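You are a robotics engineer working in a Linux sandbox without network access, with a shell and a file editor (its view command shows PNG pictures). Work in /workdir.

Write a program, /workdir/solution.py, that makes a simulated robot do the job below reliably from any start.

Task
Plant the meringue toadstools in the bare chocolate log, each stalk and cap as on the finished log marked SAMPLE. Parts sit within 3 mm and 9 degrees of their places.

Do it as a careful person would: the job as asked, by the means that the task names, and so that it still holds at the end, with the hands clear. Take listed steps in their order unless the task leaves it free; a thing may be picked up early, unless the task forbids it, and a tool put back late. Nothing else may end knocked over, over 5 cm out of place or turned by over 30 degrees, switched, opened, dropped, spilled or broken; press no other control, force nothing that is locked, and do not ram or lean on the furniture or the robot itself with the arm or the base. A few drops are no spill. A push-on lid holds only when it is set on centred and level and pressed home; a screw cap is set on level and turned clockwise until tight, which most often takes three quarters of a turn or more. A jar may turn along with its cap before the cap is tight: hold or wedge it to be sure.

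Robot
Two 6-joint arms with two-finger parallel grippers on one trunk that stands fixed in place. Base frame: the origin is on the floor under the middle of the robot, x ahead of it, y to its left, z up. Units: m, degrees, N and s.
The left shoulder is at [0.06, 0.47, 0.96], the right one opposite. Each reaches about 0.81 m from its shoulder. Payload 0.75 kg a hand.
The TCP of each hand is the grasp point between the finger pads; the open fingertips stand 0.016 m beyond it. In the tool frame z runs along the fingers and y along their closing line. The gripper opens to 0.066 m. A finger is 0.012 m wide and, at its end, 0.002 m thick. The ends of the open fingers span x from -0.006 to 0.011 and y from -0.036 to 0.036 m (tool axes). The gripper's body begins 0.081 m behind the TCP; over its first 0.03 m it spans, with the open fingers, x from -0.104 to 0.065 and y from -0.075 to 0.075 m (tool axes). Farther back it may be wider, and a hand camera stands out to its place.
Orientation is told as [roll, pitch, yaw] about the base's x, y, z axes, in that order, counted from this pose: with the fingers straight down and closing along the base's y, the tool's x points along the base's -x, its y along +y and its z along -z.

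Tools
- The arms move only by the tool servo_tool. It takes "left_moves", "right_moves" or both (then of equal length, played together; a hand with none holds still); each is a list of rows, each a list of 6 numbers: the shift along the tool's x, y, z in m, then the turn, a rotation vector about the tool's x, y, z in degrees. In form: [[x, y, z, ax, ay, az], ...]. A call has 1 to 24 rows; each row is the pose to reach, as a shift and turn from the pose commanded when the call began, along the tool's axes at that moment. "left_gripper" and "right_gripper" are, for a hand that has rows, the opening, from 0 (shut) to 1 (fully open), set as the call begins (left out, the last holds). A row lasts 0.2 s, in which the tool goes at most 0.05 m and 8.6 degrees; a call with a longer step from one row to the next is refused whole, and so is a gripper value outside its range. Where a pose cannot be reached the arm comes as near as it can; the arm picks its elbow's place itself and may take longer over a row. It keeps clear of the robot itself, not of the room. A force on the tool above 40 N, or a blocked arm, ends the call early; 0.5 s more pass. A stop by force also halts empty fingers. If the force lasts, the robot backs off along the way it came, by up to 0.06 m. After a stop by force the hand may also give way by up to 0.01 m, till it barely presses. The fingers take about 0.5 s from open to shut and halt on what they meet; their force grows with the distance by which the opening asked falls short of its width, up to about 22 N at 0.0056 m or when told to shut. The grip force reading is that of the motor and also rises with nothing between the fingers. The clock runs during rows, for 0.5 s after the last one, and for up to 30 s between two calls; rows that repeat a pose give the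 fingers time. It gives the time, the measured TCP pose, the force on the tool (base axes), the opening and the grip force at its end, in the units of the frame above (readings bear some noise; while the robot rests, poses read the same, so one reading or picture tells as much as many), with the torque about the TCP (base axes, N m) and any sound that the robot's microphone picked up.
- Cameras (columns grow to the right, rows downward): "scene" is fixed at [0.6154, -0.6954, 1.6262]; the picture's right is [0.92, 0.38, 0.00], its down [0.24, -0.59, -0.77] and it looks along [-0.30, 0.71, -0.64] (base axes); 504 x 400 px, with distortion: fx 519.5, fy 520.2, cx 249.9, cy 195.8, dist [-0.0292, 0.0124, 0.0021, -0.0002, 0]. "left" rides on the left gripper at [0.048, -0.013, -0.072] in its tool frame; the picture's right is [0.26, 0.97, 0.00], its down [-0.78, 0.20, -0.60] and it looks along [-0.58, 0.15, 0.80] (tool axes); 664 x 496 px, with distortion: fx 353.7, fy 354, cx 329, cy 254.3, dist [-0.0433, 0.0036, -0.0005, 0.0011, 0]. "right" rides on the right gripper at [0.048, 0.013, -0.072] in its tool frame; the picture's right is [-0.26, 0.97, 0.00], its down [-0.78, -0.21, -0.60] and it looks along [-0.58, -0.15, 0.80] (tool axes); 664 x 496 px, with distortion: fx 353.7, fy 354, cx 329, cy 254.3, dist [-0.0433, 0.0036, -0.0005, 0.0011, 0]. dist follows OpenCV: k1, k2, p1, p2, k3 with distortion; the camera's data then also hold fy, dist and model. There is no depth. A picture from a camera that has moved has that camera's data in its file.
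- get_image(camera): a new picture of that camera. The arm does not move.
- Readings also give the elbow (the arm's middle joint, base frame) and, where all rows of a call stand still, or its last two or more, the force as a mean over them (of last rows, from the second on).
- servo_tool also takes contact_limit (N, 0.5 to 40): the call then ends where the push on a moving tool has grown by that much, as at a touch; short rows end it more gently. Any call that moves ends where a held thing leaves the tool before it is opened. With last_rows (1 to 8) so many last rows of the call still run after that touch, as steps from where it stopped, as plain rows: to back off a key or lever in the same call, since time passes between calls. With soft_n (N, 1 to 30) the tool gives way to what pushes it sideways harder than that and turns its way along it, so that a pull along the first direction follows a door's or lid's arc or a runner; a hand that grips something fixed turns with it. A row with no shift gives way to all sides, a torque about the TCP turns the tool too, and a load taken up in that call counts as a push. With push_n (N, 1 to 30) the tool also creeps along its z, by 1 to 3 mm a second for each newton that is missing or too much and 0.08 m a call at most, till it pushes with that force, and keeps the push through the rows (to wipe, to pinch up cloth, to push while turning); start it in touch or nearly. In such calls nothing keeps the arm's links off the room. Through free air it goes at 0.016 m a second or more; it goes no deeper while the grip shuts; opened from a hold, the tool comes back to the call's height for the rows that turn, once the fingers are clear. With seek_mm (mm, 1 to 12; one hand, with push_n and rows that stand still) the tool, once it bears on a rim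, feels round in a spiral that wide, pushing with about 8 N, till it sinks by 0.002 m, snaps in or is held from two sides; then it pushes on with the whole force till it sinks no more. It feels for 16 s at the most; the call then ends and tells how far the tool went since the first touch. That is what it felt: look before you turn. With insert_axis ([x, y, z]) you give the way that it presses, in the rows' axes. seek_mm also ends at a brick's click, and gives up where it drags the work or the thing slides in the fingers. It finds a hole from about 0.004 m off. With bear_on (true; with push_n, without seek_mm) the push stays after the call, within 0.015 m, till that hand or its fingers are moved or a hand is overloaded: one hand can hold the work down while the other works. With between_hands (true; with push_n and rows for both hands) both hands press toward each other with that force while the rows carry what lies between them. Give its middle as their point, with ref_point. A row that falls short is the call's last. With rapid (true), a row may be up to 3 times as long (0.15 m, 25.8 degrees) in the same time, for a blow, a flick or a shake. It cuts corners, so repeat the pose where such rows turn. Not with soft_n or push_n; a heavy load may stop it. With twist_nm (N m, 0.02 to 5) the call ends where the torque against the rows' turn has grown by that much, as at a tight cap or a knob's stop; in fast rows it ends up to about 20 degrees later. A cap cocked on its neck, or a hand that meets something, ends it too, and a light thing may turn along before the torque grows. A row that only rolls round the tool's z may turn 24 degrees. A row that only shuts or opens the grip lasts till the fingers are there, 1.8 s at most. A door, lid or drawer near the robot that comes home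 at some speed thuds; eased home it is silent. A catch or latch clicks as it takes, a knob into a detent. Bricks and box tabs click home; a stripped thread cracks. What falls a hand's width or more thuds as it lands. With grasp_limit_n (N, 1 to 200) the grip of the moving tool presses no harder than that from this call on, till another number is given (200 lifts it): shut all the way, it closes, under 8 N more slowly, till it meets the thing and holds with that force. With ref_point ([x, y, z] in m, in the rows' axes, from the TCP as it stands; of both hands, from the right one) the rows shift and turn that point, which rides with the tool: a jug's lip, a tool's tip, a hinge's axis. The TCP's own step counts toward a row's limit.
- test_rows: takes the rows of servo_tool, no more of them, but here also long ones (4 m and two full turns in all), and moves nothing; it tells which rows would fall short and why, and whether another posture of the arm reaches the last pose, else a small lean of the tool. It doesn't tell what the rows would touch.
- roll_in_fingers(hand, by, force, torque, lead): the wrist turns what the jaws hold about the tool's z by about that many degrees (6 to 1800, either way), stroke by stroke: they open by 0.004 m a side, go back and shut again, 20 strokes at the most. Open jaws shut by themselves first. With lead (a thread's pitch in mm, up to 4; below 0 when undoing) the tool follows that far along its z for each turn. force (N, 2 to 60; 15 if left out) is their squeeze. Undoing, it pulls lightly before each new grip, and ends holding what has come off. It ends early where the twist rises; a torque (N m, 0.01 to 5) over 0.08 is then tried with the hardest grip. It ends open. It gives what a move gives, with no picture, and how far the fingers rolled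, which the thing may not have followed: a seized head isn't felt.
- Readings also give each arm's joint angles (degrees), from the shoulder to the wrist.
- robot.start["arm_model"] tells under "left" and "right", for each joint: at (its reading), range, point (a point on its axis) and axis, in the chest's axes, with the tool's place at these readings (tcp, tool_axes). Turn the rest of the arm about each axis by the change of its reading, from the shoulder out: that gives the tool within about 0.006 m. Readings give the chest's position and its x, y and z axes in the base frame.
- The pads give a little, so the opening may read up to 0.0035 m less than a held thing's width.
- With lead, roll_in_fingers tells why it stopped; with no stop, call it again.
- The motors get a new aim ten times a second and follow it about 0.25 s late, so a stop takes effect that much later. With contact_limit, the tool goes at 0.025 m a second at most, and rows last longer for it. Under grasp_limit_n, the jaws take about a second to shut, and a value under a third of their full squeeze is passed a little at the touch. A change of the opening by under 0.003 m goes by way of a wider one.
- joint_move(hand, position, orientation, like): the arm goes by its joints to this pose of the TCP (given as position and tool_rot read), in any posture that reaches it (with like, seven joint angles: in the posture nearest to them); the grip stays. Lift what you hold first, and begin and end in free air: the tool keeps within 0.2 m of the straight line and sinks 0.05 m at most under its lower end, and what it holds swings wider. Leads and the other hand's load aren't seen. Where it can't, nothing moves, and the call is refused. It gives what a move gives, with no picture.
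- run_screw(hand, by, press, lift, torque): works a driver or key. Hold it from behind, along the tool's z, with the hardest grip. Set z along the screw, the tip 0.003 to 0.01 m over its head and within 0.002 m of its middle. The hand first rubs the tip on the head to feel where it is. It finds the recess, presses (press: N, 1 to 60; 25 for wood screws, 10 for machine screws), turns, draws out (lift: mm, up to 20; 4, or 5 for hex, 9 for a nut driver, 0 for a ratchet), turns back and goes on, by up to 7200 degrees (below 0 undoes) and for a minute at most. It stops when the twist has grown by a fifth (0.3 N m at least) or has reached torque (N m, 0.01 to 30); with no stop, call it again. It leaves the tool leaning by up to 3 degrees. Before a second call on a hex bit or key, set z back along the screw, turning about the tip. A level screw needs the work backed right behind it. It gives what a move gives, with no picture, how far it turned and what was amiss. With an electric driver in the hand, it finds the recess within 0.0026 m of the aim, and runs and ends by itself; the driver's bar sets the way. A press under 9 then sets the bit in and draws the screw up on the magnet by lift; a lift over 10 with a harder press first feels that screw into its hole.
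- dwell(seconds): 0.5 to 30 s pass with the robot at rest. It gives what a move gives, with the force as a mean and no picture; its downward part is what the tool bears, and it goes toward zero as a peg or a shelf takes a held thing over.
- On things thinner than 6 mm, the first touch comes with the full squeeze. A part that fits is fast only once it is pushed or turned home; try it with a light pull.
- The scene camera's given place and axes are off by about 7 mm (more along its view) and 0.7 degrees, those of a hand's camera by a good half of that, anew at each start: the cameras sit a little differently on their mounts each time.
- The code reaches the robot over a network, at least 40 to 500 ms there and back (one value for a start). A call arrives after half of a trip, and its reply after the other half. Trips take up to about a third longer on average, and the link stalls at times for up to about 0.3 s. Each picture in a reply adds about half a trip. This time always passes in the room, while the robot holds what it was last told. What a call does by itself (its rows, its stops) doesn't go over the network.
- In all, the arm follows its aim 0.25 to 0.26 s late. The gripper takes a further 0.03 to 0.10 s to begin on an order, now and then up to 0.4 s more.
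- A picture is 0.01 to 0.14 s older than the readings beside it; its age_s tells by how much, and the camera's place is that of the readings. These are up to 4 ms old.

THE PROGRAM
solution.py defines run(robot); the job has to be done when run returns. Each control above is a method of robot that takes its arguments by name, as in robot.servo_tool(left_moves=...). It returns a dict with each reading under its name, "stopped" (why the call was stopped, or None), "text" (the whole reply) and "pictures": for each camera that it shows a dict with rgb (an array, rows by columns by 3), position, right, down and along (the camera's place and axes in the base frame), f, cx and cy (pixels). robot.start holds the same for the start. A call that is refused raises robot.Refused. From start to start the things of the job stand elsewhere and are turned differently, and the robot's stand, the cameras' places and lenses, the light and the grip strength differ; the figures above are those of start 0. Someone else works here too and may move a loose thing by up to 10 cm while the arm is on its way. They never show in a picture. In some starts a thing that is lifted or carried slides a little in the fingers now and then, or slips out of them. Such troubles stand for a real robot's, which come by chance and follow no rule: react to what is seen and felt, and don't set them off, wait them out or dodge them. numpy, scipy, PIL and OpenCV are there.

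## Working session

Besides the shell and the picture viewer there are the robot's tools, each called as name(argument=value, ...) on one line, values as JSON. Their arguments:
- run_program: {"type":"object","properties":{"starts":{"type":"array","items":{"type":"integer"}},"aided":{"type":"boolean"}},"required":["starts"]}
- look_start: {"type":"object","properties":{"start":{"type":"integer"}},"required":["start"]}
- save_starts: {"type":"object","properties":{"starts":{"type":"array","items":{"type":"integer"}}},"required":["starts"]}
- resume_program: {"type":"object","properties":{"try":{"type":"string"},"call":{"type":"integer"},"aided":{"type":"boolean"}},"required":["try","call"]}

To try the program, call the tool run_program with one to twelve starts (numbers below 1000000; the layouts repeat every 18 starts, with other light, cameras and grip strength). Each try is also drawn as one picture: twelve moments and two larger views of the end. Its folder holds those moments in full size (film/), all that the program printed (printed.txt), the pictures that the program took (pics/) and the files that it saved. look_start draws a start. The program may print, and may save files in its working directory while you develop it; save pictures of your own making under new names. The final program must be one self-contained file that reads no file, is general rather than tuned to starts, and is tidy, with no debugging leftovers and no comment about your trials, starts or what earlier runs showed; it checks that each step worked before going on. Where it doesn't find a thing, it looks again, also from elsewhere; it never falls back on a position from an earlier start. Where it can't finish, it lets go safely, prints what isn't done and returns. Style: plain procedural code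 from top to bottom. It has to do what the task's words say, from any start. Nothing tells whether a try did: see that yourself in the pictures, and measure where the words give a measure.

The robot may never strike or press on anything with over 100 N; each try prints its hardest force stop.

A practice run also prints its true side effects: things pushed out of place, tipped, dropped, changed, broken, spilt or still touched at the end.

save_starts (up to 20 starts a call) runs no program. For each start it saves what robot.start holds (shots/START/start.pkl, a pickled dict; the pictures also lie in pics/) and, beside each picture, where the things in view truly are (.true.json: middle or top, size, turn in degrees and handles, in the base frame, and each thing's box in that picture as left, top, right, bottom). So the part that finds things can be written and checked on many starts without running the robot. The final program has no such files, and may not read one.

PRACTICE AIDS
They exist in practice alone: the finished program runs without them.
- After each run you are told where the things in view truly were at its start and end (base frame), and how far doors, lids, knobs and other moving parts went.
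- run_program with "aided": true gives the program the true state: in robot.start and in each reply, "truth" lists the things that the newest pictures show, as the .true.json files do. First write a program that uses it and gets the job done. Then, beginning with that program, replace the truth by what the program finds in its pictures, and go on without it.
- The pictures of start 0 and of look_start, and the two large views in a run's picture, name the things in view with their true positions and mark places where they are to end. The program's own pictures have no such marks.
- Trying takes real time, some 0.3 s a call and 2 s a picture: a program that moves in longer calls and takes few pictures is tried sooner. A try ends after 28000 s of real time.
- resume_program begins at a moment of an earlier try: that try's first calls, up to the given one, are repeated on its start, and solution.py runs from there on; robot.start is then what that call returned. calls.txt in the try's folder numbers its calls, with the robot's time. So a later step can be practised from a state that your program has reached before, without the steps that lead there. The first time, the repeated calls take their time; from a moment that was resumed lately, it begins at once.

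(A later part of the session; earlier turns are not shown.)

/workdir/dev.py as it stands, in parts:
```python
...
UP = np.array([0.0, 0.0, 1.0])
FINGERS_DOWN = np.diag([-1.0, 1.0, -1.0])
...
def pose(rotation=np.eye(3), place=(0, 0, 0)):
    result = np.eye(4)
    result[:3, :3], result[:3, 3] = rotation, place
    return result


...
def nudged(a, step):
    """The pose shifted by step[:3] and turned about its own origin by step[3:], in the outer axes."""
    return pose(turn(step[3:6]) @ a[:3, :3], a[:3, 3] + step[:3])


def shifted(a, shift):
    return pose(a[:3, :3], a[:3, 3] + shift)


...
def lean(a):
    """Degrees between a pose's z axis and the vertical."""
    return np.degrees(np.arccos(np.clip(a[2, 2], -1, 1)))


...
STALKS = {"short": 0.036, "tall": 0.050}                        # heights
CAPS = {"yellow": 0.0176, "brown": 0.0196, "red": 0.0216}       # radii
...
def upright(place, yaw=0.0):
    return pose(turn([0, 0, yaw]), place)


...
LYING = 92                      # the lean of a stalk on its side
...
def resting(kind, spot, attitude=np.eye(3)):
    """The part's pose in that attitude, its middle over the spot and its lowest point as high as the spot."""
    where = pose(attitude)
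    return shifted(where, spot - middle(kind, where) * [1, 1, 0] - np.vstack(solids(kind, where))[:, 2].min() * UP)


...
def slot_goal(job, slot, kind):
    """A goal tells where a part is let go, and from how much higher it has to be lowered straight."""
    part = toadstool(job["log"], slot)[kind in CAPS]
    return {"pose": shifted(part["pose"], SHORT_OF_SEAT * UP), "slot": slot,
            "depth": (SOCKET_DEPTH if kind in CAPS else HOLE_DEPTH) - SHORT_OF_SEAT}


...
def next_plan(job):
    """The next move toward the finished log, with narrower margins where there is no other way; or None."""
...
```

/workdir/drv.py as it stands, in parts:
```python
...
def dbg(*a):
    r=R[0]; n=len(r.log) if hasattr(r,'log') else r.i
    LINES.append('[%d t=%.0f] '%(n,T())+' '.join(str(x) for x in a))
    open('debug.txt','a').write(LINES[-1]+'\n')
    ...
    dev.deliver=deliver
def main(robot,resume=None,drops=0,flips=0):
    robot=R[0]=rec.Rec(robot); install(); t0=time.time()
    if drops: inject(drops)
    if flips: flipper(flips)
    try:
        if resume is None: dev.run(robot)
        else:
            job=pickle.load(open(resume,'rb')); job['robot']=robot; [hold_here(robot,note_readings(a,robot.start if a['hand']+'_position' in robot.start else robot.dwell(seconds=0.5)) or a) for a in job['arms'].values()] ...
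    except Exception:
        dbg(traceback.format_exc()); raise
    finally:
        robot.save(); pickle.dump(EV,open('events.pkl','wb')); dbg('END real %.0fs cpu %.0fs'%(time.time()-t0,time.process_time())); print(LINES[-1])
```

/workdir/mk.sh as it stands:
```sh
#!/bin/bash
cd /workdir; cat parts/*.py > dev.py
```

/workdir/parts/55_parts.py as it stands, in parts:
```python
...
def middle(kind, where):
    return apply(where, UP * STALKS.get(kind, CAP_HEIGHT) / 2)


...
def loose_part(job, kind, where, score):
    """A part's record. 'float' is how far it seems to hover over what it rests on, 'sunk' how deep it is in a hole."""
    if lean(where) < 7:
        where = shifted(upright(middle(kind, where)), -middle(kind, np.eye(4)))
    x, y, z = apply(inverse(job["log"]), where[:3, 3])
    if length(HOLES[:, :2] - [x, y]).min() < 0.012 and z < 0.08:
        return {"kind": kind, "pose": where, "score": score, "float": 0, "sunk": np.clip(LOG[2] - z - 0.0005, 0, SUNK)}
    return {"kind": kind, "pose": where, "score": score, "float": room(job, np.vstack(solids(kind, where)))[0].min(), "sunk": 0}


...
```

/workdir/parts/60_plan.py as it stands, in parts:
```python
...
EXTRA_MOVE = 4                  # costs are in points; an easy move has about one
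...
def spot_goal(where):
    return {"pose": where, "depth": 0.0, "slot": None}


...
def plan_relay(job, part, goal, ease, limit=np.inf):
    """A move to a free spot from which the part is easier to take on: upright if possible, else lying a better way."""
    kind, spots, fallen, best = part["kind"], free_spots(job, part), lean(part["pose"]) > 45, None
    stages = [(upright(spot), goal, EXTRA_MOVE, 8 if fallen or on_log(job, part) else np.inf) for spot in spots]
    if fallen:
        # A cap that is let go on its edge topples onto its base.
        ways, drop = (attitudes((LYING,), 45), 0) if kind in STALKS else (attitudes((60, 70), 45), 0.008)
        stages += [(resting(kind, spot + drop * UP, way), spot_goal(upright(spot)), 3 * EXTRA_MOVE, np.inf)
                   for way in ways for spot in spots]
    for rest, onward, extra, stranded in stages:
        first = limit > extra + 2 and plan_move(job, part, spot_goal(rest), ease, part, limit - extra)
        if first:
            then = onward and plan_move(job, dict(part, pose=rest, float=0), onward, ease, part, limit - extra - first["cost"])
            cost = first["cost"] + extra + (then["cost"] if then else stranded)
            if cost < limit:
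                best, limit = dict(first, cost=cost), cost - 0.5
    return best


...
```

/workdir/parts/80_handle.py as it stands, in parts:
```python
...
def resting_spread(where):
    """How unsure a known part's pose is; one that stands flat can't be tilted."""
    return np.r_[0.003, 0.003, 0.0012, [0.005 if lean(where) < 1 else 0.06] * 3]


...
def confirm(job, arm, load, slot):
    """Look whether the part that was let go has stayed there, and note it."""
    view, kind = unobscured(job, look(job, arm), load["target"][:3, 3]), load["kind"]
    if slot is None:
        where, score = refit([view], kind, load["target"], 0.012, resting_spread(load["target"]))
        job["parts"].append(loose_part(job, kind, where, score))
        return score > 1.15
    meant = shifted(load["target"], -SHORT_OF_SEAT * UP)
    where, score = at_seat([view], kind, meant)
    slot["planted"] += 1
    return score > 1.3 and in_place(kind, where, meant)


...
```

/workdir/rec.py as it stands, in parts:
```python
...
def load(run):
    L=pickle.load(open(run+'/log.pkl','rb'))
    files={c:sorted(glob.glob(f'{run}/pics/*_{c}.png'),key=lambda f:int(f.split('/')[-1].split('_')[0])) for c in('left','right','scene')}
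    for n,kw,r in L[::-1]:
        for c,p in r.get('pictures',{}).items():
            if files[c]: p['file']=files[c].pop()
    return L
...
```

```bash
cd /workdir; python - <<'E'
def sub(p,old,new,n=1):
    s=open(p).read(); assert s.count(old)>=1,(p,old); open(p,'w').write(s.replace(old,new))
sub('parts/55_parts.py','''    if lean(where) < 7:
        where = shifted(upright(middle(kind, where)), -middle(kind, np.eye(4)))
''','''    if lean(where) < 7 or (lean(where) > 167 and kind in CAPS):
        flat = np.eye(3) if lean(where) < 7 else FINGERS_DOWN
        where = pose(flat, middle(kind, where) - middle(kind, pose(flat)))
''')
sub('parts/80_handle.py','[0.005 if lean(where) < 1 else 0.06]','[0.06 if 1 < lean(where) < 179 else 0.005]')
E
./mk.sh; cat > an65.py <<'E'
from hist import *
import sys,time
for f in sys.argv[1:]:
    job=pickle.load(open(f,'rb'))
    job['parts']=[loose_part(job,p['kind'],p['pose'],p['score']) for p in job['parts']]
    t=time.time(); pl=next_plan(job)
    if pl is None: print(f,'none %.0fs'%(time.time()-t)); continue
    p,g=pl['part'],pl['goal']; tl=pl['tool']
    print(f,'PLAN %s at %s lean %.0f -> %s by %s cost %.1f ease %.0f tilt %.0f open %.0f (%.0fs)'%(p['kind'],middle(p['kind'],p['pose'])*1000,lean(p['pose']),
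        'hole %d'%g['slot']['hole'] if g['slot'] else 'spot %s lean %.0f'%(g['pose'][:3,3]*1000,lean(g['pose'])),pl['arm']['hand'],pl['cost'],pl['ease']*1000,np.degrees(np.arccos(-tl[2,2])),pl['opening']*1000,time.time()-t), 'rel %.0f'%np.degrees(np.arccos(-pl['grip']['pose'][2,2])))
E
python an65.py v/job_025_start33_343.pkl & python an65.py v/job_025_start34_435.pkl; wait
```

```text
v/job_025_start33_343.pkl PLAN red at [328.6 -78.  920.7] lean 180 -> spot [295.3  40.  938.5] lean 70 by right cost 15.8 ease 0 tilt 45 open 57 (45s) rel 135
v/job_025_start34_435.pkl PLAN red at [396.5 184.3 920. ] lean 180 -> spot [303.3  68.  938.6] lean 70 by left cost 17.4 ease 0 tilt 50 open 57 (53s) rel 130
```

```bash
cd /workdir; python - <<'E'
def sub(p,old,new,n=1):
    s=open(p).read(); assert s.count(old)>=1,(p,old); open(p,'w').write(s.replace(old,new))
sub('parts/60_plan.py','''        # A cap that is let go on its edge topples onto its base.
        ways, drop = (attitudes((LYING,), 45), 0) if kind in STALKS else (attitudes((60, 70), 45), 0.008)
        stages += [(resting(kind, spot + drop * UP, way), spot_goal(upright(spot)), 3 * EXTRA_MOVE, np.inf)
                   for way in ways for spot in spots]
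''','''        # A cap that is let go on its edge topples onto its base, the more surely the less it leans.
        for tilt, drop, risk in [(LYING, 0, 0)] if kind in STALKS else [(62, 0.012, 0), (62, 0.022, 1), (70, 0.012, 4)]:
            stages += [(resting(kind, spot + drop * UP, way), spot_goal(upright(spot)), 3 * EXTRA_MOVE + risk, np.inf)
                       for way in attitudes((tilt,), 45) for spot in spots]
''')
E
./mk.sh; python an65.py v/job_025_start33_343.pkl & python an65.py v/job_025_start34_435.pkl; wait
```

```text
v/job_025_start34_435.pkl PLAN red at [396.5 184.3 920. ] lean 180 -> spot [303.8  16.  941.1] lean 62 by left cost 17.9 ease 0 tilt 50 open 57 (47s) rel 130
v/job_025_start33_343.pkl PLAN red at [328.6 -78.  920.7] lean 180 -> spot [295.8 -64.  941. ] lean 62 by left cost 17.4 ease 0 tilt 50 open 57 (50s) rel 130
```

```bash
cd /workdir; python - <<'E'
def sub(p,old,new,n=1):
    s=open(p).read(); assert s.count(old)>=1,(p,old); open(p,'w').write(s.replace(old,new))
sub('parts/80_handle.py','''        return score > 1.15
''','''        return score > 1.15 and (kind in STALKS or lean(where) < 30)
''')
sub('drv.py',"job['robot']=robot; [hold_here","job['robot']=robot; job['sure']&=not unsure; [a.update(parked=a['parked'] and not unsure) for a in job['arms'].values()]; [hold_here")
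sub('drv.py',"drops=0,flips=0):","drops=0,flips=0,unsure=False):")
E
./mk.sh; sed -n 280,290p runs/025_start33/calls.txt | cut -c1-150; sed -n 250,259p runs/025_start34/calls.txt | cut -c1-150; ls runs/025_start33/job* runs/025_start34/job*
cat > solution.py <<'E'
import sys, os; sys.path.insert(0,'/workdir')
import drv
def run(robot):
    drv.main(robot, resume='/workdir/runs/025_start33/job_268.pkl' if 'start33' in os.getcwd() else '/workdir/runs/025_start34/job_434.pkl', unsure=True)
E
```

```text
280 625.1 s servo_tool
281 631.3 s servo_tool
282 636.3 s servo_tool
283 638.1 s servo_tool
284 641.8 s servo_tool
285 647.2 s servo_tool
286 652.7 s servo_tool
287 654.5 s servo_tool
288 657.7 s servo_tool
289 657.8 s get_image
290 660.7 s servo_tool
250 622.6 s servo_tool
251 628.9 s servo_tool
252 633.1 s servo_tool
253 634.9 s servo_tool
254 638.8 s servo_tool
255 644.2 s servo_tool
256 649.7 s servo_tool
257 650.7 s servo_tool
258 654.1 s servo_tool
259 654.2 s get_image
runs/025_start33/job_104.pkl
runs/025_start33/job_125.pkl
runs/025_start33/job_146.pkl
runs/025_start33/job_173.pkl
runs/025_start33/job_198.pkl
runs/025_start33/job_222.pkl
runs/025_start33/job_247.pkl
runs/025_start33/job_268.pkl
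runs/025_start33/job_343.pkl
runs/025_start33/job_396.pkl
runs/025_start33/job_446.pkl
runs/025_start33/job_502.pkl
runs/025_start33/job_54.pkl
runs/025_start33/job_78.pkl
runs/025_start34/job_119.pkl
runs/025_start34/job_142.pkl
runs/025_start34/job_167.pkl
runs/025_start34/job_191.pkl
runs/025_start34/job_214.pkl
runs/025_start34/job_239.pkl
runs/025_start34/job_307.pkl
runs/025_start34/job_328.pkl
runs/025_start34/job_353.pkl
runs/025_start34/job_382.pkl
runs/025_start34/job_435.pkl
runs/025_start34/job_491.pkl
runs/025_start34/job_53.pkl
runs/025_start34/job_543.pkl
runs/025_start34/job_594.pkl
runs/025_start34/job_75.pkl
runs/025_start34/job_95.pkl
```

```bash
cd /workdir; sed -i 's/job_434/job_239/' solution.py; cat solution.py
```

```text
import sys, os; sys.path.insert(0,'/workdir')
import drv
def run(robot):
    drv.main(robot, resume='/workdir/runs/025_start33/job_268.pkl' if 'start33' in os.getcwd() else '/workdir/runs/025_start34/job_239.pkl', unsure=True)
```

resume_program(try="runs/025_start33", call=285, aided=true)

```text
start 33: the program ran to its end; ended at 1605 s after 367 calls; force stops 0; side effects: none; picture: runs/026_start33/film.png
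truly, at the start (base frame, m): bare chocolate log middle [0.547, 0.082, 0.918], turned 100.0 degrees; tall toadstool stalk middle [0.411, 0.112, 0.925], turned 15.0 degrees; red toadstool cap middle [0.429, -0.059, 0.909], turned 89.0 degrees; short toadstool stalk middle [0.244, 0.234, 0.918], turned 1.0 degrees; yellow toadstool cap middle [0.28, 0.077, 0.917], turned -40.0 degrees; tall toadstool stalk middle [0.305, -0.001, 0.933], turned 9.0 degrees; brown toadstool cap middle [0.336, 0.143, 0.917], turned 55.0 degrees; short toadstool stalk middle [0.368, 0.068, 0.926], turned 93.0 degrees; red toadstool cap middle [0.378, 0.255, 0.917], turned -95.0 degrees; tall toadstool stalk middle [0.427, -0.139, 0.925], turned 17.0 degrees; yellow toadstool cap middle [0.252, -0.086, 0.909], turned -167.0 degrees; marble meringue board middle [0.335, 0.09, 0.904], turned -90.0 degrees; finished toadstool log middle [0.5, 0.44, 0.941], turned -90.0 degrees
truly, at the end (base frame, m): bare chocolate log middle [0.547, 0.082, 0.918], turned 100.0 degrees; tall toadstool stalk middle [0.522, 0.175, 0.947], turned 37.0 degrees; red toadstool cap middle [0.556, -0.014, 0.973], turned -8.0 degrees; short toadstool stalk middle [0.546, 0.131, 0.94], turned -27.0 degrees; yellow toadstool cap middle [0.523, 0.175, 0.973], turned -9.0 degrees; tall toadstool stalk middle [0.539, 0.081, 0.947], turned 37.0 degrees; brown toadstool cap middle [0.539, 0.082, 0.973], turned 75.0 degrees; short toadstool stalk middle [0.563, 0.036, 0.94], turned 82.0 degrees; red toadstool cap middle [0.546, 0.131, 0.959], turned 37.0 degrees; tall toadstool stalk middle [0.555, -0.014, 0.947], turned 46.0 degrees; yellow toadstool cap middle [0.563, 0.036, 0.959], turned 173.0 degrees; finished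 toadstool log middle [0.5, 0.44, 0.941], turned -90.0 degrees; brown food colour cap middle [0.595, -0.463, 0.965], turned -90.0 degrees; brown food colour bottle middle [0.595, -0.463, 0.932], turned -90.0 degrees
red cap: it didn't stay where it was put
red cap: it slid in the fingers
red cap: it didn't stay where it was put
[368 t=1605] END real 1163s cpu 251s
```

```bash
cd /workdir; cut -c1-190 runs/026_start33/debug.txt
```

```text
[62 t=781] stock (32s)
[62 t=781]    part short [540.5 133.8 947.1] lean 64 score 1.74 float 0.0
[62 t=781]    part red [632.1 134.4 912.5] lean 180 score 1.54 float 1.2
[62 t=781]    part red [330.6 -76.  920.4] lean 180 score 1.49 float 0.1
[62 t=781]    planted [2, 0, 2, 2, 1] log [546.4  78.9 901.9] level 902.1
[62 t=781] PLAN short at [540.5 133.8 947.1] lean 64 -> spot [304.  116.  911.1] lean 0 by left cost 8.1 ease 0 tilt 22 open 32 (14s)
[65 t=819]   fit[pick] short [ 0.7  0.2 -0.3] lean 65.5 score 1.65
[67 t=824]   fit[pick] short [-0.1  0.1  0.2] lean 65.3 score 1.70
[69 t=828]   settle True calls 1 [ 0.1 -0.4  0.2 -0.1 -0.1 -0.1]
[71 t=833]   pick None open 15.9
[74 t=840]   in_hand [0.2 0.3 0.1 0.7 0.4 0.9] score 1.02 open 15.9 (1.5s)
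[74 t=840]   goal [0. 0. 0.] (0.5s)
[76 t=848]   in_hand [0.2 0.2 0.1 1.1 0.4 1.3] score 1.20 open 15.9 (0.1s)
[76 t=848]   goal [0. 0. 0.] (0.0s)
[77 t=850]   settle True calls 0 [ 0.2 -0.1 -1.3 -0.4 -0.2 -0.1]
[78 t=852]   lower None [ 0.2  1.  -2.   0.8  0.2 -0.1] tilt 50
[82 t=861]   fit[confirm] short [-1.2  0.  -0.5] lean 0.1 score 1.48
[82 t=861]   confirm True
[82 t=861] PLAN short at [302.8 116.  928.6] lean 0 -> hole 1 by left cost 1.2 ease 0 tilt 25 open 32 (0s)
[86 t=870]   fit[pick] short [ 1.5  2.4 -0.6] lean 0.1 score 1.39
[88 t=875]   fit[pick] short [ 0.5 -0.5 -0.9] lean 0.2 score 1.42
[91 t=880]   settle True calls 2 [-0.5  0.2 -0.6 -0.   0.1 -0.1]
[93 t=885]   pick None open 15.4
[95 t=890]   in_hand [-0.6 -0.   0.3  0.1 -1.4 -0.1] score 1.27 open 14.8 (0.1s)
[95 t=890]   goal [ 0.1 -0.4  0.3] (0.1s)
[97 t=894]   in_hand [-0.5 -0.1  0.3  0.  -1.1 -0. ] score 1.21 open 14.7 (0.1s)
[97 t=894]   goal [ 0.1 -0.4  0.4] (0.2s)
[100 t=899]   settle True calls 2 [-0.5 -0.3 -1.1 -0.1 -0.3 -0.2]
[102 t=904]   lower None [-1.1  0.8 -0.7  0.9  1.5  0.2] tilt 24
[103 t=904]   in_hand [-0.  -0.1  0.1 -0.2  0.1  0.1] score 1.09 open 14.7 (1.4s)
[106 t=911]   fit[confirm] short [-1.   0.6 -0.2] lean 0.5 score 1.54
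[106 t=911]   confirm True
[106 t=911] PLAN red at [632.1 134.4 912.5] lean 180 -> spot [295.3 116.  942.7] lean 70 by left cost 26.6 ease 0 tilt 45 open 51 (34s)
[110 t=953]   fit[pick] red [1.1 1.5 0.3] lean 180.0 score 1.55
[112 t=959]   fit[pick] red [ 0.1 -1.3 -1.4] lean 180.0 score 1.67
[117 t=968]   settle True calls 4 [ 0.4  0.6 -0.5 -0.1 -0.   0.4]
[119 t=973]   pick None open 40.1
[123 t=986]   in_hand [ 0.3 -0.3  0.4 -0.2  0.6 -0.2] score 0.67 open 39.9 (1.6s)
[123 t=986]   goal [0. 0. 0.] (1.4s)
[125 t=994]   in_hand [ 0.5  0.1  0.3 -0.1  0.2 -0.1] score 0.88 open 39.9 (1.5s)
[125 t=994]   goal [0. 0. 0.] (0.0s)
[128 t=1001]   settle True calls 2 [ 0.2 -0.1 -0.8 -0.2  0.  -0.2]
[129 t=1003]   lower None [ 0.4  0.7 -0.9  0.4  0.1  0.3] tilt 66
[133 t=1012]   fit[confirm] red [0. 0. 0.] lean 70.0 score 0.00
[133 t=1012]   confirm False
[133 t=1012] PRINT red cap: it didn't stay where it was put
[186 t=1124] stock (30s)
[186 t=1124]    part red [284.4 114.8 918.8] lean 0 score 1.89 float -0.6
[186 t=1124]    part red [330.7 -75.6 920.3] lean 180 score 1.51 float 0.9
[186 t=1124]    planted [2, 1, 2, 2, 1] log [546.3  79.  902. ] level 902.0
[186 t=1124] PLAN red at [284.4 114.8 918.8] lean 0 -> hole 1 by left cost 1.4 ease 0 tilt 30 open 57 (0s)
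[190 t=1162]   fit[pick] red [-0.2  0.1  0.1] lean 0.1 score 1.69
[192 t=1167]   fit[pick] red [0.1 0.  0. ] lean 0.2 score 1.78
[199 t=1180]   settle True calls 6 [-0.4 -0.1 -0.1  0.  -0.   0.1]
[201 t=1185]   pick None open 40.8
[203 t=1190]   in_hand [ 0.1 -0.2  0.5  0.4 -1.3 -0.3] score 1.20 open 40.8 (0.1s)
[203 t=1190]   fit[locate_goal] short [-0.5 -0.2 -0.2] lean 0.5 score 1.47
[203 t=1190]   goal [-0.5 -0.2 -0.2] (0.3s)
[205 t=1193]   in_hand [ 0.1  0.   0.6  0.1 -1.3 -0.1] score 1.23 open 40.8 (0.1s)
[205 t=1193]   fit[locate_goal] short [-0.5 -0.2 -0.2] lean 0.5 score 1.55
[205 t=1193]   goal [-0.6 -0.1 -0.2] (0.4s)
[207 t=1197]   settle True calls 1 [-0.1  0.1  1.3 -0.4 -0.5 -0. ]
[208 t=1200]   lower None [-0.3 -0.5  0.9  0.5  0.9 -0.1] tilt 29
[209 t=1200]   in_hand [-0.1 -0.3  0.6  0.2 -0.2 -0.1] score 0.92 open 40.8 (1.4s)
[212 t=1206]   fit[confirm] red [-0.1 -0.2  0.4] lean 0.4 score 1.62
[212 t=1206]   confirm True
[212 t=1206] PLAN red at [330.7 -75.6 920.3] lean 180 -> spot [295.8 -64.  940.5] lean 62 by right cost 17.1 ease 0 tilt 50 open 57 (26s)
[218 t=1249]   fit[pick] red [ 1.7 -0.6  0.1] lean 180.0 score 1.36
[220 t=1257]   fit[pick] red [-1.3  0.4 -1.3] lean 180.0 score 1.41
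[222 t=1261]   settle True calls 1 [ 0.4 -0.1  0.   0.   0.   0. ]
[224 t=1267]   pick None open 40.4
[227 t=1276]   in_hand [-1.6 -0.2  4.3 -0.2 -0.5 -0.3] score 0.75 open 40.2 (1.5s)
[227 t=1276] PRINT red cap: it slid in the fingers
[229 t=1280]   in_hand [-0.  -0.1  0.3 -0.3 -0.5 -0.3] score 0.73 open 40.2 (1.5s)
[229 t=1280]   goal [0. 0. 0.] (2.9s)
[232 t=1291]   in_hand [-0.  -0.1  0.2  0.   1.  -0. ] score 0.89 open 40.2 (1.4s)
[232 t=1291]   goal [0. 0. 0.] (0.0s)
[233 t=1294]   settle True calls 0 [-0.3  0.4 -1.3  0.3 -0.1  0.1]
[234 t=1296]   lower None [-0.1 -0.   0.8 -0.4  0.   0. ] tilt 69
[238 t=1306]   fit[confirm] red [0. 0. 0.] lean 62.0 score 0.00
[238 t=1306]   confirm False
[238 t=1306] PRINT red cap: it didn't stay where it was put
[290 t=1417] stock (17s)
[290 t=1417]    part red [283.3 -65.3 919.3] lean 0 score 1.85 float 0.5
[290 t=1417]    planted [2, 2, 2, 2, 1] log [546.5  78.9 901.8] level 902.0
[290 t=1417] PLAN red at [283.3 -65.3 919.3] lean 0 -> hole 4 by right cost 3.7 ease 0 tilt 45 open 57 (0s)
[294 t=1451]   fit[pick] red [-2.  -0.4 -0.2] lean 0.0 score 1.75
[296 t=1457]   fit[pick] red [ 1.   0.2 -0.7] lean 0.0 score 1.73
[298 t=1460]   settle True calls 1 [ 0.3  0.2  0.6  0.1 -0.3  0. ]
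[300 t=1466]   pick None open 40.9
[303 t=1472]   in_hand [-0.4 -0.3  0.2  0.2  1.1 -0.2] score 1.24 open 40.9 (0.1s)
[303 t=1472]   fit[locate_goal] tall [ 0.6 -0.2 -0.3] lean 0.5 score 1.70
[303 t=1472]   goal [ 0.5 -0.2 -0.3] (0.3s)
[305 t=1476]   in_hand [-0.4 -0.2  0.1  0.1  1.  -0.1] score 1.21 open 40.9 (0.1s)
[305 t=1476]   fit[locate_goal] tall [ 0.9  0.3 -0.7] lean 0.6 score 1.74
[305 t=1476]   goal [ 0.7  0.2 -0.7] (0.4s)
[311 t=1486]   settle True calls 5 [ 0.2 -0.4 -0.7 -0.1 -0.  -0.2]
[312 t=1489]   lower None [ 0.6 -0.5 -0.3 -0.4  0.5 -0.1] tilt 46
[313 t=1489]   in_hand [-0.3 -0.2 -0.   0.2  1.3 -0.2] score 1.18 open 40.9 (0.1s)
[316 t=1495]   fit[confirm] red [ 0.  -0.1  0.3] lean 0.1 score 1.63
[316 t=1495]   confirm True
[316 t=1495] no plan (0s)
[368 t=1605] stock (15s)
[368 t=1605]    planted [2, 2, 2, 2, 2] log [546.4  79.1 901.7] level 902.1
[368 t=1605] no plan (0s)
[368 t=1605] END real 1163s cpu 251s
```

```bash
cd /workdir; cat lg.py; python lg.py runs/026_start33 0 64 2>&1 | cut -c1-200 | head -80
```

```text
"""lg.py run from to hand kind : calls with readings"""
import rec,sys,numpy as np
np.set_printoptions(precision=1,suppress=True,linewidth=200)
run,a,b,hand=sys.argv[1:5]; kind=sys.argv[5] if len(sys.argv)>5 else 'zzz'
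L=rec.load(run)
for i in range(int(a),min(int(b)+1,len(L))):
    n,k,r=L[i]
    if n=='get_image':
        c=np.array(r['pictures'][k['camera']]['position'])
        print(i,'img',[(np.array(t['centre'])*1000,t.get('tilt')) for t in r.get('truth',[]) if t['name'].startswith(kind) and np.linalg.norm(np.array(t['centre'])-c)<0.2])
    elif 'refused' in r: print(i,'REFUSED',r['refused'],np.array(k.get(hand+'_moves'))[:2]*[1000,1000,1000,1,1,1])
    else: print(i,len(k.get(hand+'_moves',[])),r.get('t'),np.array(r[hand+'_position'])*1000,r[hand+'_tool_rot'],'w',r[hand+'_grip_width'],r[hand+'_finger_force'],'F',r[hand+'_contact_force'],'q',r[hand+'_joint angles'],r['stopped'] or '')
Traceback (most recent call last):
  File "/workdir/lg.py", line 4, in <module>
    run,a,b,hand=sys.argv[1:5]; kind=sys.argv[5] if len(sys.argv)>5 else 'zzz'
    ^^^^^^^^^^^^
ValueError: not enough values to unpack (expected 4, got 3)
```

View /workdir/runs/026_start33/film.png

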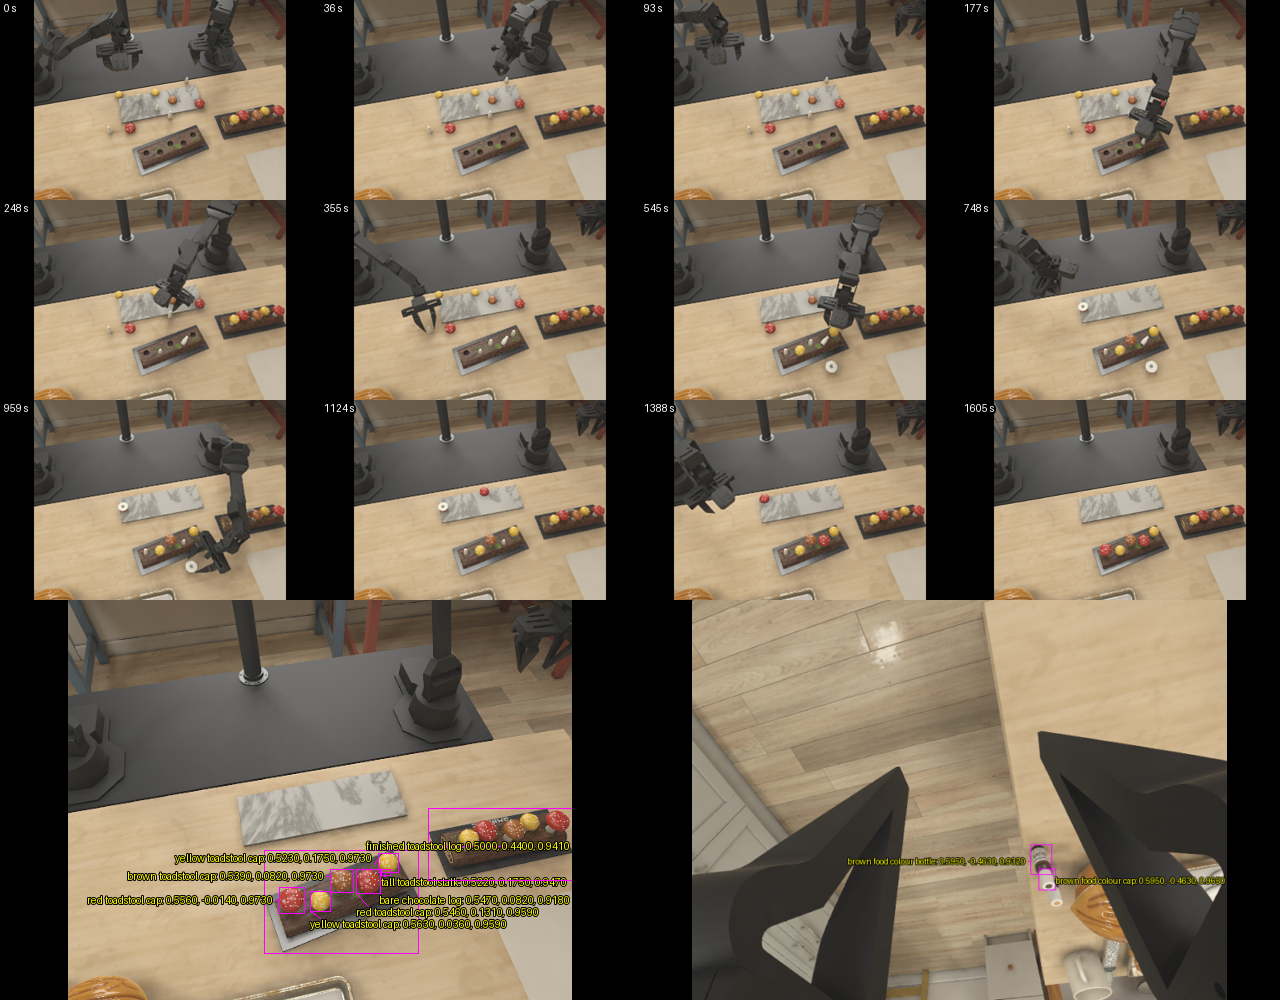

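```bash
cd /workdir; sed -n 13,30p runs/025_start33/debug.txt | cut -c1-190; cat an24.py; head -80 runs/026_start33/calls.txt | tail -26 | paste - <(head -80 runs/025_start33/calls.txt | tail -26)
```

```text
[55 t=111]    part red [427.8 -61.8 910.7] lean 0 score 1.89 float -0.6
[55 t=111]    planted [0, 0, 0, 0, 0] log [546.3  79.1 902.1] level 902.4
[55 t=111] PLAN short at [244.2 231.3 921.4] lean 0 -> hole 1 by left cost 0.2 ease 0 tilt 25 open 32 (0s)
[58 t=148]   fit[pick] short [-0.7  0.9 -0.6] lean 0.1 score 1.47
[60 t=153]   fit[pick] short [ 0.6 -0.4 -0.9] lean 0.3 score 1.50
[62 t=157]   settle True calls 1 [ 0.2  0.1  0.1 -0.3 -0.2  0.1]
[64 t=162]   pick None open 15.2
[67 t=169]   in_hand [-0.1  0.1  0.3  0.6 -0.  -0.3] score 1.25 open 15.2 (0.1s)
[67 t=169]   goal [ 0.5 -0.9  0.2] (0.1s)
[69 t=172]   in_hand [-0.   0.1  0.3  0.7 -0.1 -0.3] score 1.26 open 15.1 (0.1s)
[69 t=172]   goal [ 0.5 -0.9  0.1] (0.2s)
[73 t=179]   settle True calls 3 [-0.   0.1  0.1 -0.5 -0.5  0.2]
[75 t=184]   lower None [ 0.4 -0.2 -0.8  1.   1.4 -0.1] tilt 25
[76 t=184]   in_hand [ 0.1  0.1  0.2  0.1 -0.3 -0. ] score 1.14 open 15.1 (1.5s)
[79 t=191]   fit[confirm] short [-0.1  0.1 -0.1] lean 0.6 score 1.55
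[79 t=191]   confirm True
[79 t=191] PLAN short at [368.   65.1 928.1] lean 0 -> hole 3 by left cost 1.5 ease 0 tilt 40 open 32 (0s)
[82 t=198]   fit[pick] short [-0.6 -0.3 -0.5] lean 0.1 score 1.34
"""errors of the last look before insertion, in heading coordinates"""
from hist import *
import sys,os
def truelog(L,call):
    for i in range(call,-1,-1):
        for t in L[i][2].get('truth',[]):
            if t['name'].startswith('bare'): return t
def rows(run):
    L=log(run); EV=pickle.load(open(f'/workdir/runs/{run}/events.pkl','rb')); out=[]
    for a,b in zip(EV,EV[1:]):
        if a['tag']=='in_hand' and b['tag']=='goal' and b['n']==2 and b['res'] is not None and b['goal']['slot'] and a['res'] is not None:
            job=jobat(run,a['call']); v=viewat(run,a['call'],job); k=b['kind']; slot=b['goal']['slot']
            tool=v['camera']@v['arm']['tool_in_camera']; e=middle(k,tool@a['res'])
            near=lambda kind,p:min((t for t in v['truth'] if t['name'].startswith(kind+' toad')),key=lambda t:length(t['centre']-p))
            t=near(k,e); de=e-t['centre']; dg0=middle(k,tool@a['load']['gripped'])-t['centre']
            if k in STALKS:
                tl=truelog(L,a['call']); P=upright(np.array(tl['centre'])*[1,1,0]+[0,0,.9],np.radians(tl['yaw']))
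                hole=min((apply(P@upright([0,0,0],y),HOLES[slot['hole']]) for y in (0,np.pi)),key=lambda h:length(h-b['res'][:3,3]))
                dg=b['res'][:3,3]+(HOLE_DEPTH-.0015)*UP-hole; ds=b['goal']['pose'][:3,3]+(HOLE_DEPTH-.0015)*UP-hole
            else:
                s=near(slot['stalk'],b['res'][:3,3]); top=np.array(s['centre'])+(STALKS[slot['stalk']]/2-SOCKET_DEPTH+.0015)*UP
                dg=b['res'][:3,3]-top; ds=b['goal']['pose'][:3,3]-top
            h=unit(v['camera'][:3,2]*[1,1,0]); h=unit((e-v['camera'][:3,3])*[1,1,0]); B=np.array([h,np.cross(UP,h),UP])
            out.append((run,a['call'],k,v['arm']['hand'][0],np.degrees(np.arccos(-tool[2,2])),B@(de-dg)*1000,B@(dg-ds)*1000,lean(tool@a['res']),t.get('tilt')))
    return out
if __name__=='__main__':
    A=sum((rows(r) for r in sys.argv[1:]),[])
    for grp in (STALKS,CAPS):
        S=[x for x in A if x[2] in grp]
        if grp is STALKS:
            for x in S: print('%-12s %3d %-6s %s tilt %2.0f  part-goal err %s  goal-survey %s lean %.1f/%s'%x)
        E=np.array([x[5] for x in S]); print('mean',E.mean(0),'sd',E.std(0),'max',np.abs(E).max(0),'goal-survey',np.mean([x[6] for x in S],0),np.std([x[6] for x in S],0))
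55 145.5 s servo_tool	55 146.4 s servo_tool
56 147.3 s servo_tool	56 148.2 s servo_tool
57 147.4 s get_image	57 148.2 s get_image
58 152.2 s servo_tool	58 153.1 s servo_tool
59 152.3 s get_image	59 153.2 s get_image
60 154.5 s servo_tool	60 155.4 s servo_tool
61 156.1 s servo_tool	61 157.0 s servo_tool
62 158.9 s servo_tool	62 159.8 s servo_tool
63 161.4 s servo_tool	63 162.4 s servo_tool
64 166.9 s servo_tool	64 167.9 s servo_tool
65 167.9 s servo_tool	65 168.9 s servo_tool
66 168.0 s get_image	66 169.0 s get_image
67 171.2 s servo_tool	67 172.3 s servo_tool
68 171.3 s get_image	68 172.4 s get_image
69 173.3 s servo_tool	69 174.4 s servo_tool
70 175.0 s servo_tool	70 176.1 s servo_tool
71 176.6 s servo_tool	71 177.7 s servo_tool
72 178.3 s servo_tool	72 179.3 s servo_tool
73 181.5 s servo_tool	73 182.3 s servo_tool
74 183.3 s servo_tool	74 184.1 s servo_tool
75 183.4 s get_image	75 184.2 s get_image
76 186.8 s servo_tool	76 187.4 s servo_tool
77 190.0 s servo_tool	77 190.7 s servo_tool
78 190.1 s get_image	78 190.8 s get_image
79 195.8 s servo_tool	79 196.4 s servo_tool
80 197.4 s servo_tool	80 198.3 s servo_tool
```

```bash
cd /workdir; (python an24.py 021_start16 021_start17 021_start18 021_start19 021_start20 021_start23 023_start22 023_start26 > v/o1.txt 2>&1 &) ; python an24.py 023_start28 023_start31 023_start32 023_start45 025_start33 025_start34 025_start36 025_start37 > v/o2.txt 2>&1; sleep 5; cat v/o1.txt v/o2.txt | cut -c1-150
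```

```text
/workdir/an24.py:32: RuntimeWarning: Mean of empty slice.
  E=np.array([x[5] for x in S]); print('mean',E.mean(0),'sd',E.std(0),'max',np.abs(E).max(0),'goal-survey',np.mean([x[6] for x in S],0),np.std([x[6] f
numpy/_core/_methods.py:144: RuntimeWarning: invalid va
  ret = ret.dtype.type(ret / rcount)
numpy/_core/_methods.py:222: RuntimeWarning: Degrees of
  ret = _var(a, axis=axis, dtype=dtype, out=out, ddof=ddof,
numpy/_core/_methods.py:180: RuntimeWarning: invalid va
  arrmean = um.true_divide(arrmean, div, out=arrmean,
numpy/_core/_methods.py:214: RuntimeWarning: invalid va
  ret = ret.dtype.type(ret / rcount)
021_start16   58 short  l tilt 26  part-goal err [ 0.9 -0.3 -1.3]  goal-survey [ 0.3 -0.2  0.8] lean 0.3/2
021_start16  107 short  l tilt 58  part-goal err [-1.9 -0.9 -0.8]  goal-survey [-0.2  0.6  1. ] lean 0.6/1
021_start16  134 tall   l tilt 27  part-goal err [ 0.2 -0.2 -0.6]  goal-survey [ 0.5 -0.   1.1] lean 0.2/1
021_start16  186 tall   r tilt 51  part-goal err [-0.6 -0.5 -0.2]  goal-survey [ 0.4  0.5 -0. ] lean 0.4/1
021_start16  438 tall   l tilt 36  part-goal err [ 0.7 -0.8 -0.8]  goal-survey [ 0.7 -0.1  0.5] lean 0.4/1
021_start17   59 short  r tilt 35  part-goal err [-0.3 -0.7 -1.3]  goal-survey [1.1 0.7 0.8] lean 0.5/1
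021_start17   85 short  r tilt 40  part-goal err [ 1.  -0.7 -0.7]  goal-survey [1.1 0.1 0.8] lean 0.6/0
021_start17  105 tall   r tilt 36  part-goal err [-0.1 -0.5 -0.9]  goal-survey [1.  1.  0.6] lean 0.4/1
021_start17  127 tall   r tilt 35  part-goal err [-1.3 -0.5  0.1]  goal-survey [1.2 0.2 0.7] lean 0.3/1
021_start17  150 tall   l tilt 45  part-goal err [ 0.1  0.8 -0.7]  goal-survey [ 2.1 -0.3 -0.9] lean 0.4/0
021_start18   58 short  l tilt 16  part-goal err [0.7 0.1 0. ]  goal-survey [ 0.  -0.1 -0.1] lean 0.2/1
021_start18   78 short  l tilt 40  part-goal err [ 0.5  0.1 -0.6]  goal-survey [0.7 0.2 0.1] lean 0.3/0
021_start18  105 tall   l tilt 16  part-goal err [ 0.2  0.6 -0.5]  goal-survey [ 0.8 -0.1  0.4] lean 0.4/1
021_start18  132 tall   r tilt 36  part-goal err [ 0.4  0.1 -1.7]  goal-survey [0.7 0.4 0.5] lean 0.7/1
021_start18  188 tall   l tilt 51  part-goal err [ 0.2 -0.6 -1.7]  goal-survey [ 0.  -0.6  0.8] lean 0.4/1
021_start19   59 short  l tilt 26  part-goal err [-0.4 -0.3 -0.7]  goal-survey [1.  0.1 0.4] lean 0.4/0
021_start19   84 short  l tilt 41  part-goal err [ 0.3  0.  -0.6]  goal-survey [ 1.4  0.5 -0.3] lean 0.5/1
021_start19  104 tall   l tilt 20  part-goal err [ 0.2  0.  -1.6]  goal-survey [ 0.8 -0.2  0.9] lean 0.3/0
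021_start19  127 tall   r tilt 26  part-goal err [-0.2 -0.2 -1.2]  goal-survey [0.6 0.3 0.5] lean 0.3/1
021_start19  153 tall   l tilt 35  part-goal err [-0.3  0.2 -0. ]  goal-survey [ 1.  -0.1  0. ] lean 0.4/0
021_start20   60 short  l tilt 22  part-goal err [ 1.4  0.3 -1.2]  goal-survey [-0.8 -0.5 -0.2] lean 0.5/2
021_start20   85 short  l tilt 36  part-goal err [-0.   0.7 -0.3]  goal-survey [-0.4 -0.6 -0.1] lean 0.2/1
021_start20  105 tall   l tilt 40  part-goal err [ 0.4  0.8 -0.6]  goal-survey [-0.5 -0.7  0.1] lean 0.0/1
021_start20  131 tall   r tilt 55  part-goal err [-0.1 -0.7 -0.3]  goal-survey [-1.  -1.2  1.2] lean 0.8/2
021_start20  178 tall   l tilt 32  part-goal err [ 1.3  0.4 -2.3]  goal-survey [-1.2 -0.8  0.5] lean 0.3/2
021_start23   58 short  r tilt 26  part-goal err [ 0.2  0.2 -0.5]  goal-survey [-0.8  0.5  0.3] lean 0.6/1
021_start23  106 short  l tilt 50  part-goal err [-1.4  0.  -0.1]  goal-survey [-0.7  0.4  0.7] lean 0.2/2
021_start23  131 tall   r tilt 25  part-goal err [-0.1 -1.  -0.8]  goal-survey [-0.9  0.3  0.8] lean 0.2/0
021_start23  156 tall   l tilt 31  part-goal err [-0.2 -0.2 -1.4]  goal-survey [-0.8  0.3  1.3] lean 0.3/1
021_start23  186 tall   r tilt 37  part-goal err [0.  0.2 0. ]  goal-survey [-0.4  1.   0. ] lean 0.4/2
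023_start22   80 short  l tilt 59  part-goal err [-0.4  0.2 -0.6]  goal-survey [ 0.4 -0.5  0.2] lean 0.3/2
023_start22  154 short  r tilt 32  part-goal err [ 0.  -0.5 -1. ]  goal-survey [-0.3  0.4  0.9] lean 0.5/2
023_start22  176 tall   r tilt 37  part-goal err [-0.2  0.5 -0.2]  goal-survey [ 0.2 -0.   0.7] lean 0.4/2
023_start22  205 tall   l tilt 41  part-goal err [ 0.  -0.4 -0.7]  goal-survey [ 0.2 -0.3 -0.3] lean 0.7/1
023_start22  228 tall   r tilt 55  part-goal err [-0.3 -0.3 -0.3]  goal-survey [0.1 0.2 0.8] lean 0.7/0
023_start26   62 short  l tilt 36  part-goal err [ 0.6  0.  -1.9]  goal-survey [0.1 0.1 0.5] lean 0.8/1
023_start26  116 short  l tilt 40  part-goal err [-0.9  1.  -0.8]  goal-survey [0.  0.2 0.4] lean 0.6/1
023_start26  141 tall   l tilt 26  part-goal err [ 0.3  0.4 -0.9]  goal-survey [-0.3  0.2  0.1] lean 2.2/2
023_start26  165 tall   l tilt 50  part-goal err [ 1.5  0.8 -1. ]  goal-survey [-0.   0.   0.4] lean 0.1/0
023_start26  216 tall   l tilt 51  part-goal err [ 0.3  0.3 -1.2]  goal-survey [-0.3 -0.1  0.5] lean 0.4/0
mean [ 0.1 -0.  -0.8] sd [0.7 0.5 0.5] max [1.9 1.  2.3] goal-survey [0.2 0.  0.4] [0.7 0.5 0.5]
Traceback (most recent call last):
  File "/workdir/an24.py", line 32, in <module>
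    E=np.array([x[5] for x in S]); print('mean',E.mean(0),'sd',E.std(0),'max',np.abs(E).max(0),'goal-survey',np.mean([x[6] for x in S],0),np.std([x[6]
                                                                              ~~~~~~~~~~~~~^^^
ValueError: zero-size array to reduction operation maximum which has no identity
/workdir/an24.py:32: RuntimeWarning: Mean of empty slice.
  E=np.array([x[5] for x in S]); print('mean',E.mean(0),'sd',E.std(0),'max',np.abs(E).max(0),'goal-survey',np.mean([x[6] for x in S],0),np.std([x[6] f
numpy/_core/_methods.py:144: RuntimeWarning: invalid va
  ret = ret.dtype.type(ret / rcount)
numpy/_core/_methods.py:222: RuntimeWarning: Degrees of
  ret = _var(a, axis=axis, dtype=dtype, out=out, ddof=ddof,
numpy/_core/_methods.py:180: RuntimeWarning: invalid va
  arrmean = um.true_divide(arrmean, div, out=arrmean,
numpy/_core/_methods.py:214: RuntimeWarning: invalid va
  ret = ret.dtype.type(ret / rcount)
023_start28   59 short  r tilt 21  part-goal err [-0.2  0.4 -1.5]  goal-survey [-0.7  0.5  1. ] lean 0.4/1
023_start28   85 short  r tilt 35  part-goal err [ 0.2  0.7 -1.7]  goal-survey [-0.7  0.2  1. ] lean 0.6/2
023_start28  107 tall   r tilt 21  part-goal err [ 0.1  0.  -1.5]  goal-survey [-0.6  0.2  1.4] lean 0.1/1
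023_start28  129 tall   r tilt 32  part-goal err [ 1.   0.6 -0.9]  goal-survey [-0.5  0.2  0.9] lean 0.3/1
023_start28  154 tall   l tilt 55  part-goal err [-1.   0.1  0.2]  goal-survey [-0.5  0.6  0.6] lean 0.6/2
023_start31   59 short  l tilt 31  part-goal err [-0.7  0.5 -1.7]  goal-survey [-1.3 -0.1  0.6] lean 0.2/1
023_start31   87 short  r tilt 36  part-goal err [-0.3  0.2 -0.7]  goal-survey [-1.   0.1  1.4] lean 0.4/1
023_start31  109 tall   l tilt 32  part-goal err [-0.7  0.8 -1.4]  goal-survey [-1.2  0.2  0.7] lean 0.3/2
023_start31  132 tall   r tilt 32  part-goal err [ 1.   0.7 -0.9]  goal-survey [-1.5 -0.1  2.2] lean 0.2/2
023_start31  175 tall   r tilt 50  part-goal err [-2.2  1.1 -0.2]  goal-survey [0.  0.3 0.9] lean 0.4/2
023_start32   60 short  l tilt 26  part-goal err [ 0.3  0.1 -0.7]  goal-survey [-0.4 -0.1  0.4] lean 0.5/1
023_start32   87 short  l tilt 60  part-goal err [-0.4  0.3 -0.5]  goal-survey [-1.1 -0.   0.8] lean 0.6/2
023_start32  111 tall   l tilt 26  part-goal err [ 0.9  0.2 -1.1]  goal-survey [-0.7 -0.2  0.2] lean 0.4/2
023_start32  133 tall   l tilt 36  part-goal err [ 0.7  0.1 -1.3]  goal-survey [-0.7 -0.5  0.5] lean 0.3/2
023_start32  160 tall   r tilt 50  part-goal err [-0.1 -0.4  0.3]  goal-survey [-0.9  0.6  0.9] lean 1.0/1
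023_start45   60 short  l tilt 15  part-goal err [-0.5  0.3  0. ]  goal-survey [1.  0.1 0.2] lean 0.4/0
023_start45   80 tall   l tilt 16  part-goal err [-0.9  0.3  0.7]  goal-survey [1.1 0.2 0.4] lean 0.1/1
023_start45  157 short  l tilt 26  part-goal err [0.4 0.8 0.1]  goal-survey [ 1.1  0.4 -0.3] lean 0.2/1
023_start45  180 tall   l tilt 35  part-goal err [-0.4  1.1 -0. ]  goal-survey [ 1.3  0.1 -0.3] lean 0.3/1
023_start45  330 tall   l tilt 25  part-goal err [-0.4  0.5  0.2]  goal-survey [ 0.9 -0.   0.5] lean 0.2/0
025_start33   68 short  l tilt 25  part-goal err [-0.7  0.4 -0.3]  goal-survey [ 0.9 -0.5  0.1] lean 0.2/0
025_start33   94 short  l tilt 40  part-goal err [ 0.9 -0.1 -1.5]  goal-survey [ 0.5 -0.1  0.2] lean 0.2/0
025_start33  118 tall   l tilt 15  part-goal err [-0.6 -0.5 -1.1]  goal-survey [ 1.1 -0.4  0.1] lean 0.2/0
025_start33  138 tall   l tilt 31  part-goal err [ 1.5 -0.7 -1.2]  goal-survey [ 0.6 -0.2  0.1] lean 0.6/1
025_start33  162 tall   r tilt 45  part-goal err [ 0.8 -1.3 -1.4]  goal-survey [0.3 0.5 0.5] lean 0.4/0
025_start34   66 short  l tilt 26  part-goal err [ 0.5 -0.3 -0.9]  goal-survey [-0.1 -0.3  0.7] lean 0.3/1
025_start34  110 short  l tilt 59  part-goal err [-1.3 -0.8 -1.1]  goal-survey [-0.4  0.6  0.8] lean 0.7/1
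025_start34  134 tall   l tilt 25  part-goal err [-0.4 -0.4 -0.5]  goal-survey [-0.  -0.1  0.7] lean 0.4/0
025_start34  156 tall   l tilt 36  part-goal err [-0.5 -0.3 -0.9]  goal-survey [0.  0.  0.5] lean 0.5/1
025_start34  208 tall   r tilt 50  part-goal err [ 0.  -0.4 -1.4]  goal-survey [-0.4  0.   0.1] lean 0.7/0
025_start36   66 short  l tilt 15  part-goal err [ 0.1  0.  -0.7]  goal-survey [ 0.7 -0.5  0.2] lean 0.3/1
025_start36   94 short  l tilt 40  part-goal err [-0.2 -0.1 -1.4]  goal-survey [ 0.6 -0.4 -0.1] lean 0.2/0
025_start36  113 tall   l tilt 15  part-goal err [-0.7  0.5 -0.9]  goal-survey [ 0.6 -0.6  0.5] lean 0.1/1
025_start36  144 tall   r tilt 36  part-goal err [ 0.9 -0.9 -1.6]  goal-survey [0.2 0.4 0.1] lean 1.0/2
025_start36  196 tall   l tilt 51  part-goal err [-0.2 -0.7  0.6]  goal-survey [ 0.7 -0.4  0.2] lean 0.3/0
025_start37   67 short  l tilt 24  part-goal err [-1.4  0.1  0.3]  goal-survey [0.9 0.  0.4] lean 0.2/2
025_start37   87 short  l tilt 40  part-goal err [ 0.1 -0.5 -1. ]  goal-survey [ 1.2  0.4 -0.1] lean 0.7/0
025_start37  108 tall   l tilt 21  part-goal err [ 0.5  0.3 -0. ]  goal-survey [ 0.4  0.1 -0.4] lean 0.8/1
025_start37  133 tall   r tilt 27  part-goal err [ 0.8 -0.1 -1.4]  goal-survey [1.1 0.4 0.1] lean 0.8/2
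025_start37  156 tall   l tilt 36  part-goal err [ 0.2 -0.3 -0.6]  goal-survey [0.7 0.  0.3] lean 0.1/1
mean [-0.1  0.1 -0.7] sd [0.8 0.5 0.7] max [2.2 1.3 1.7] goal-survey [0.1 0.  0.5] [0.8 0.3 0.5]
Traceback (most recent call last):
  File "/workdir/an24.py", line 32, in <module>
    E=np.array([x[5] for x in S]); print('mean',E.mean(0),'sd',E.std(0),'max',np.abs(E).max(0),'goal-survey',np.mean([x[6] for x in S],0),np.std([x[6]
                                                                              ~~~~~~~~~~~~~^^^
ValueError: zero-size array to reduction operation maximum which has no identity
```

```bash
cd /workdir; python - <<'E'
p='drv.py'; s=open(p).read()
s=s.replace("def main(robot,",'''def shifter(count):
    """practice only: make the program's idea of the bare log wrong, as if it had been moved"""
    import zlib
    rng=np.random.default_rng(zlib.crc32(os.getcwd().encode())+1); when=set(rng.choice(10,count,replace=False).tolist()); st={'n':-1}; d=dev.deliver
    def deliver(job,arm,goal,ease):
        st['n']+=goal['slot'] is not None
        if st['n'] in when and goal['slot']:
            when.discard(st['n']); a=rng.uniform(np.pi/2,3*np.pi/2); r=rng.choice([0.008,0.02,0.05,0.09])
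            job['log']=nudged(job['log'],np.r_[r*np.cos(a),r*np.sin(a),0,0,0,rng.uniform(-3,3)*r]); dbg('SHIFT',r*1000,np.degrees(a).round())
            goal=slot_goal(job,goal['slot'],arm['load']['kind'])
        return d(job,arm,goal,ease)
    dev.deliver=deliver
def main(robot,shifts=0,''').replace("    if flips:","    if shifts: shifter(shifts)\n    if flips:")
open(p,'w').write(s)
E
cat > solution.py <<'E'
import sys; sys.path.insert(0,'/workdir')
import drv
def run(robot):
    drv.main(robot, shifts=2)
E
python -c "import drv"
```

```text
(no output)
```

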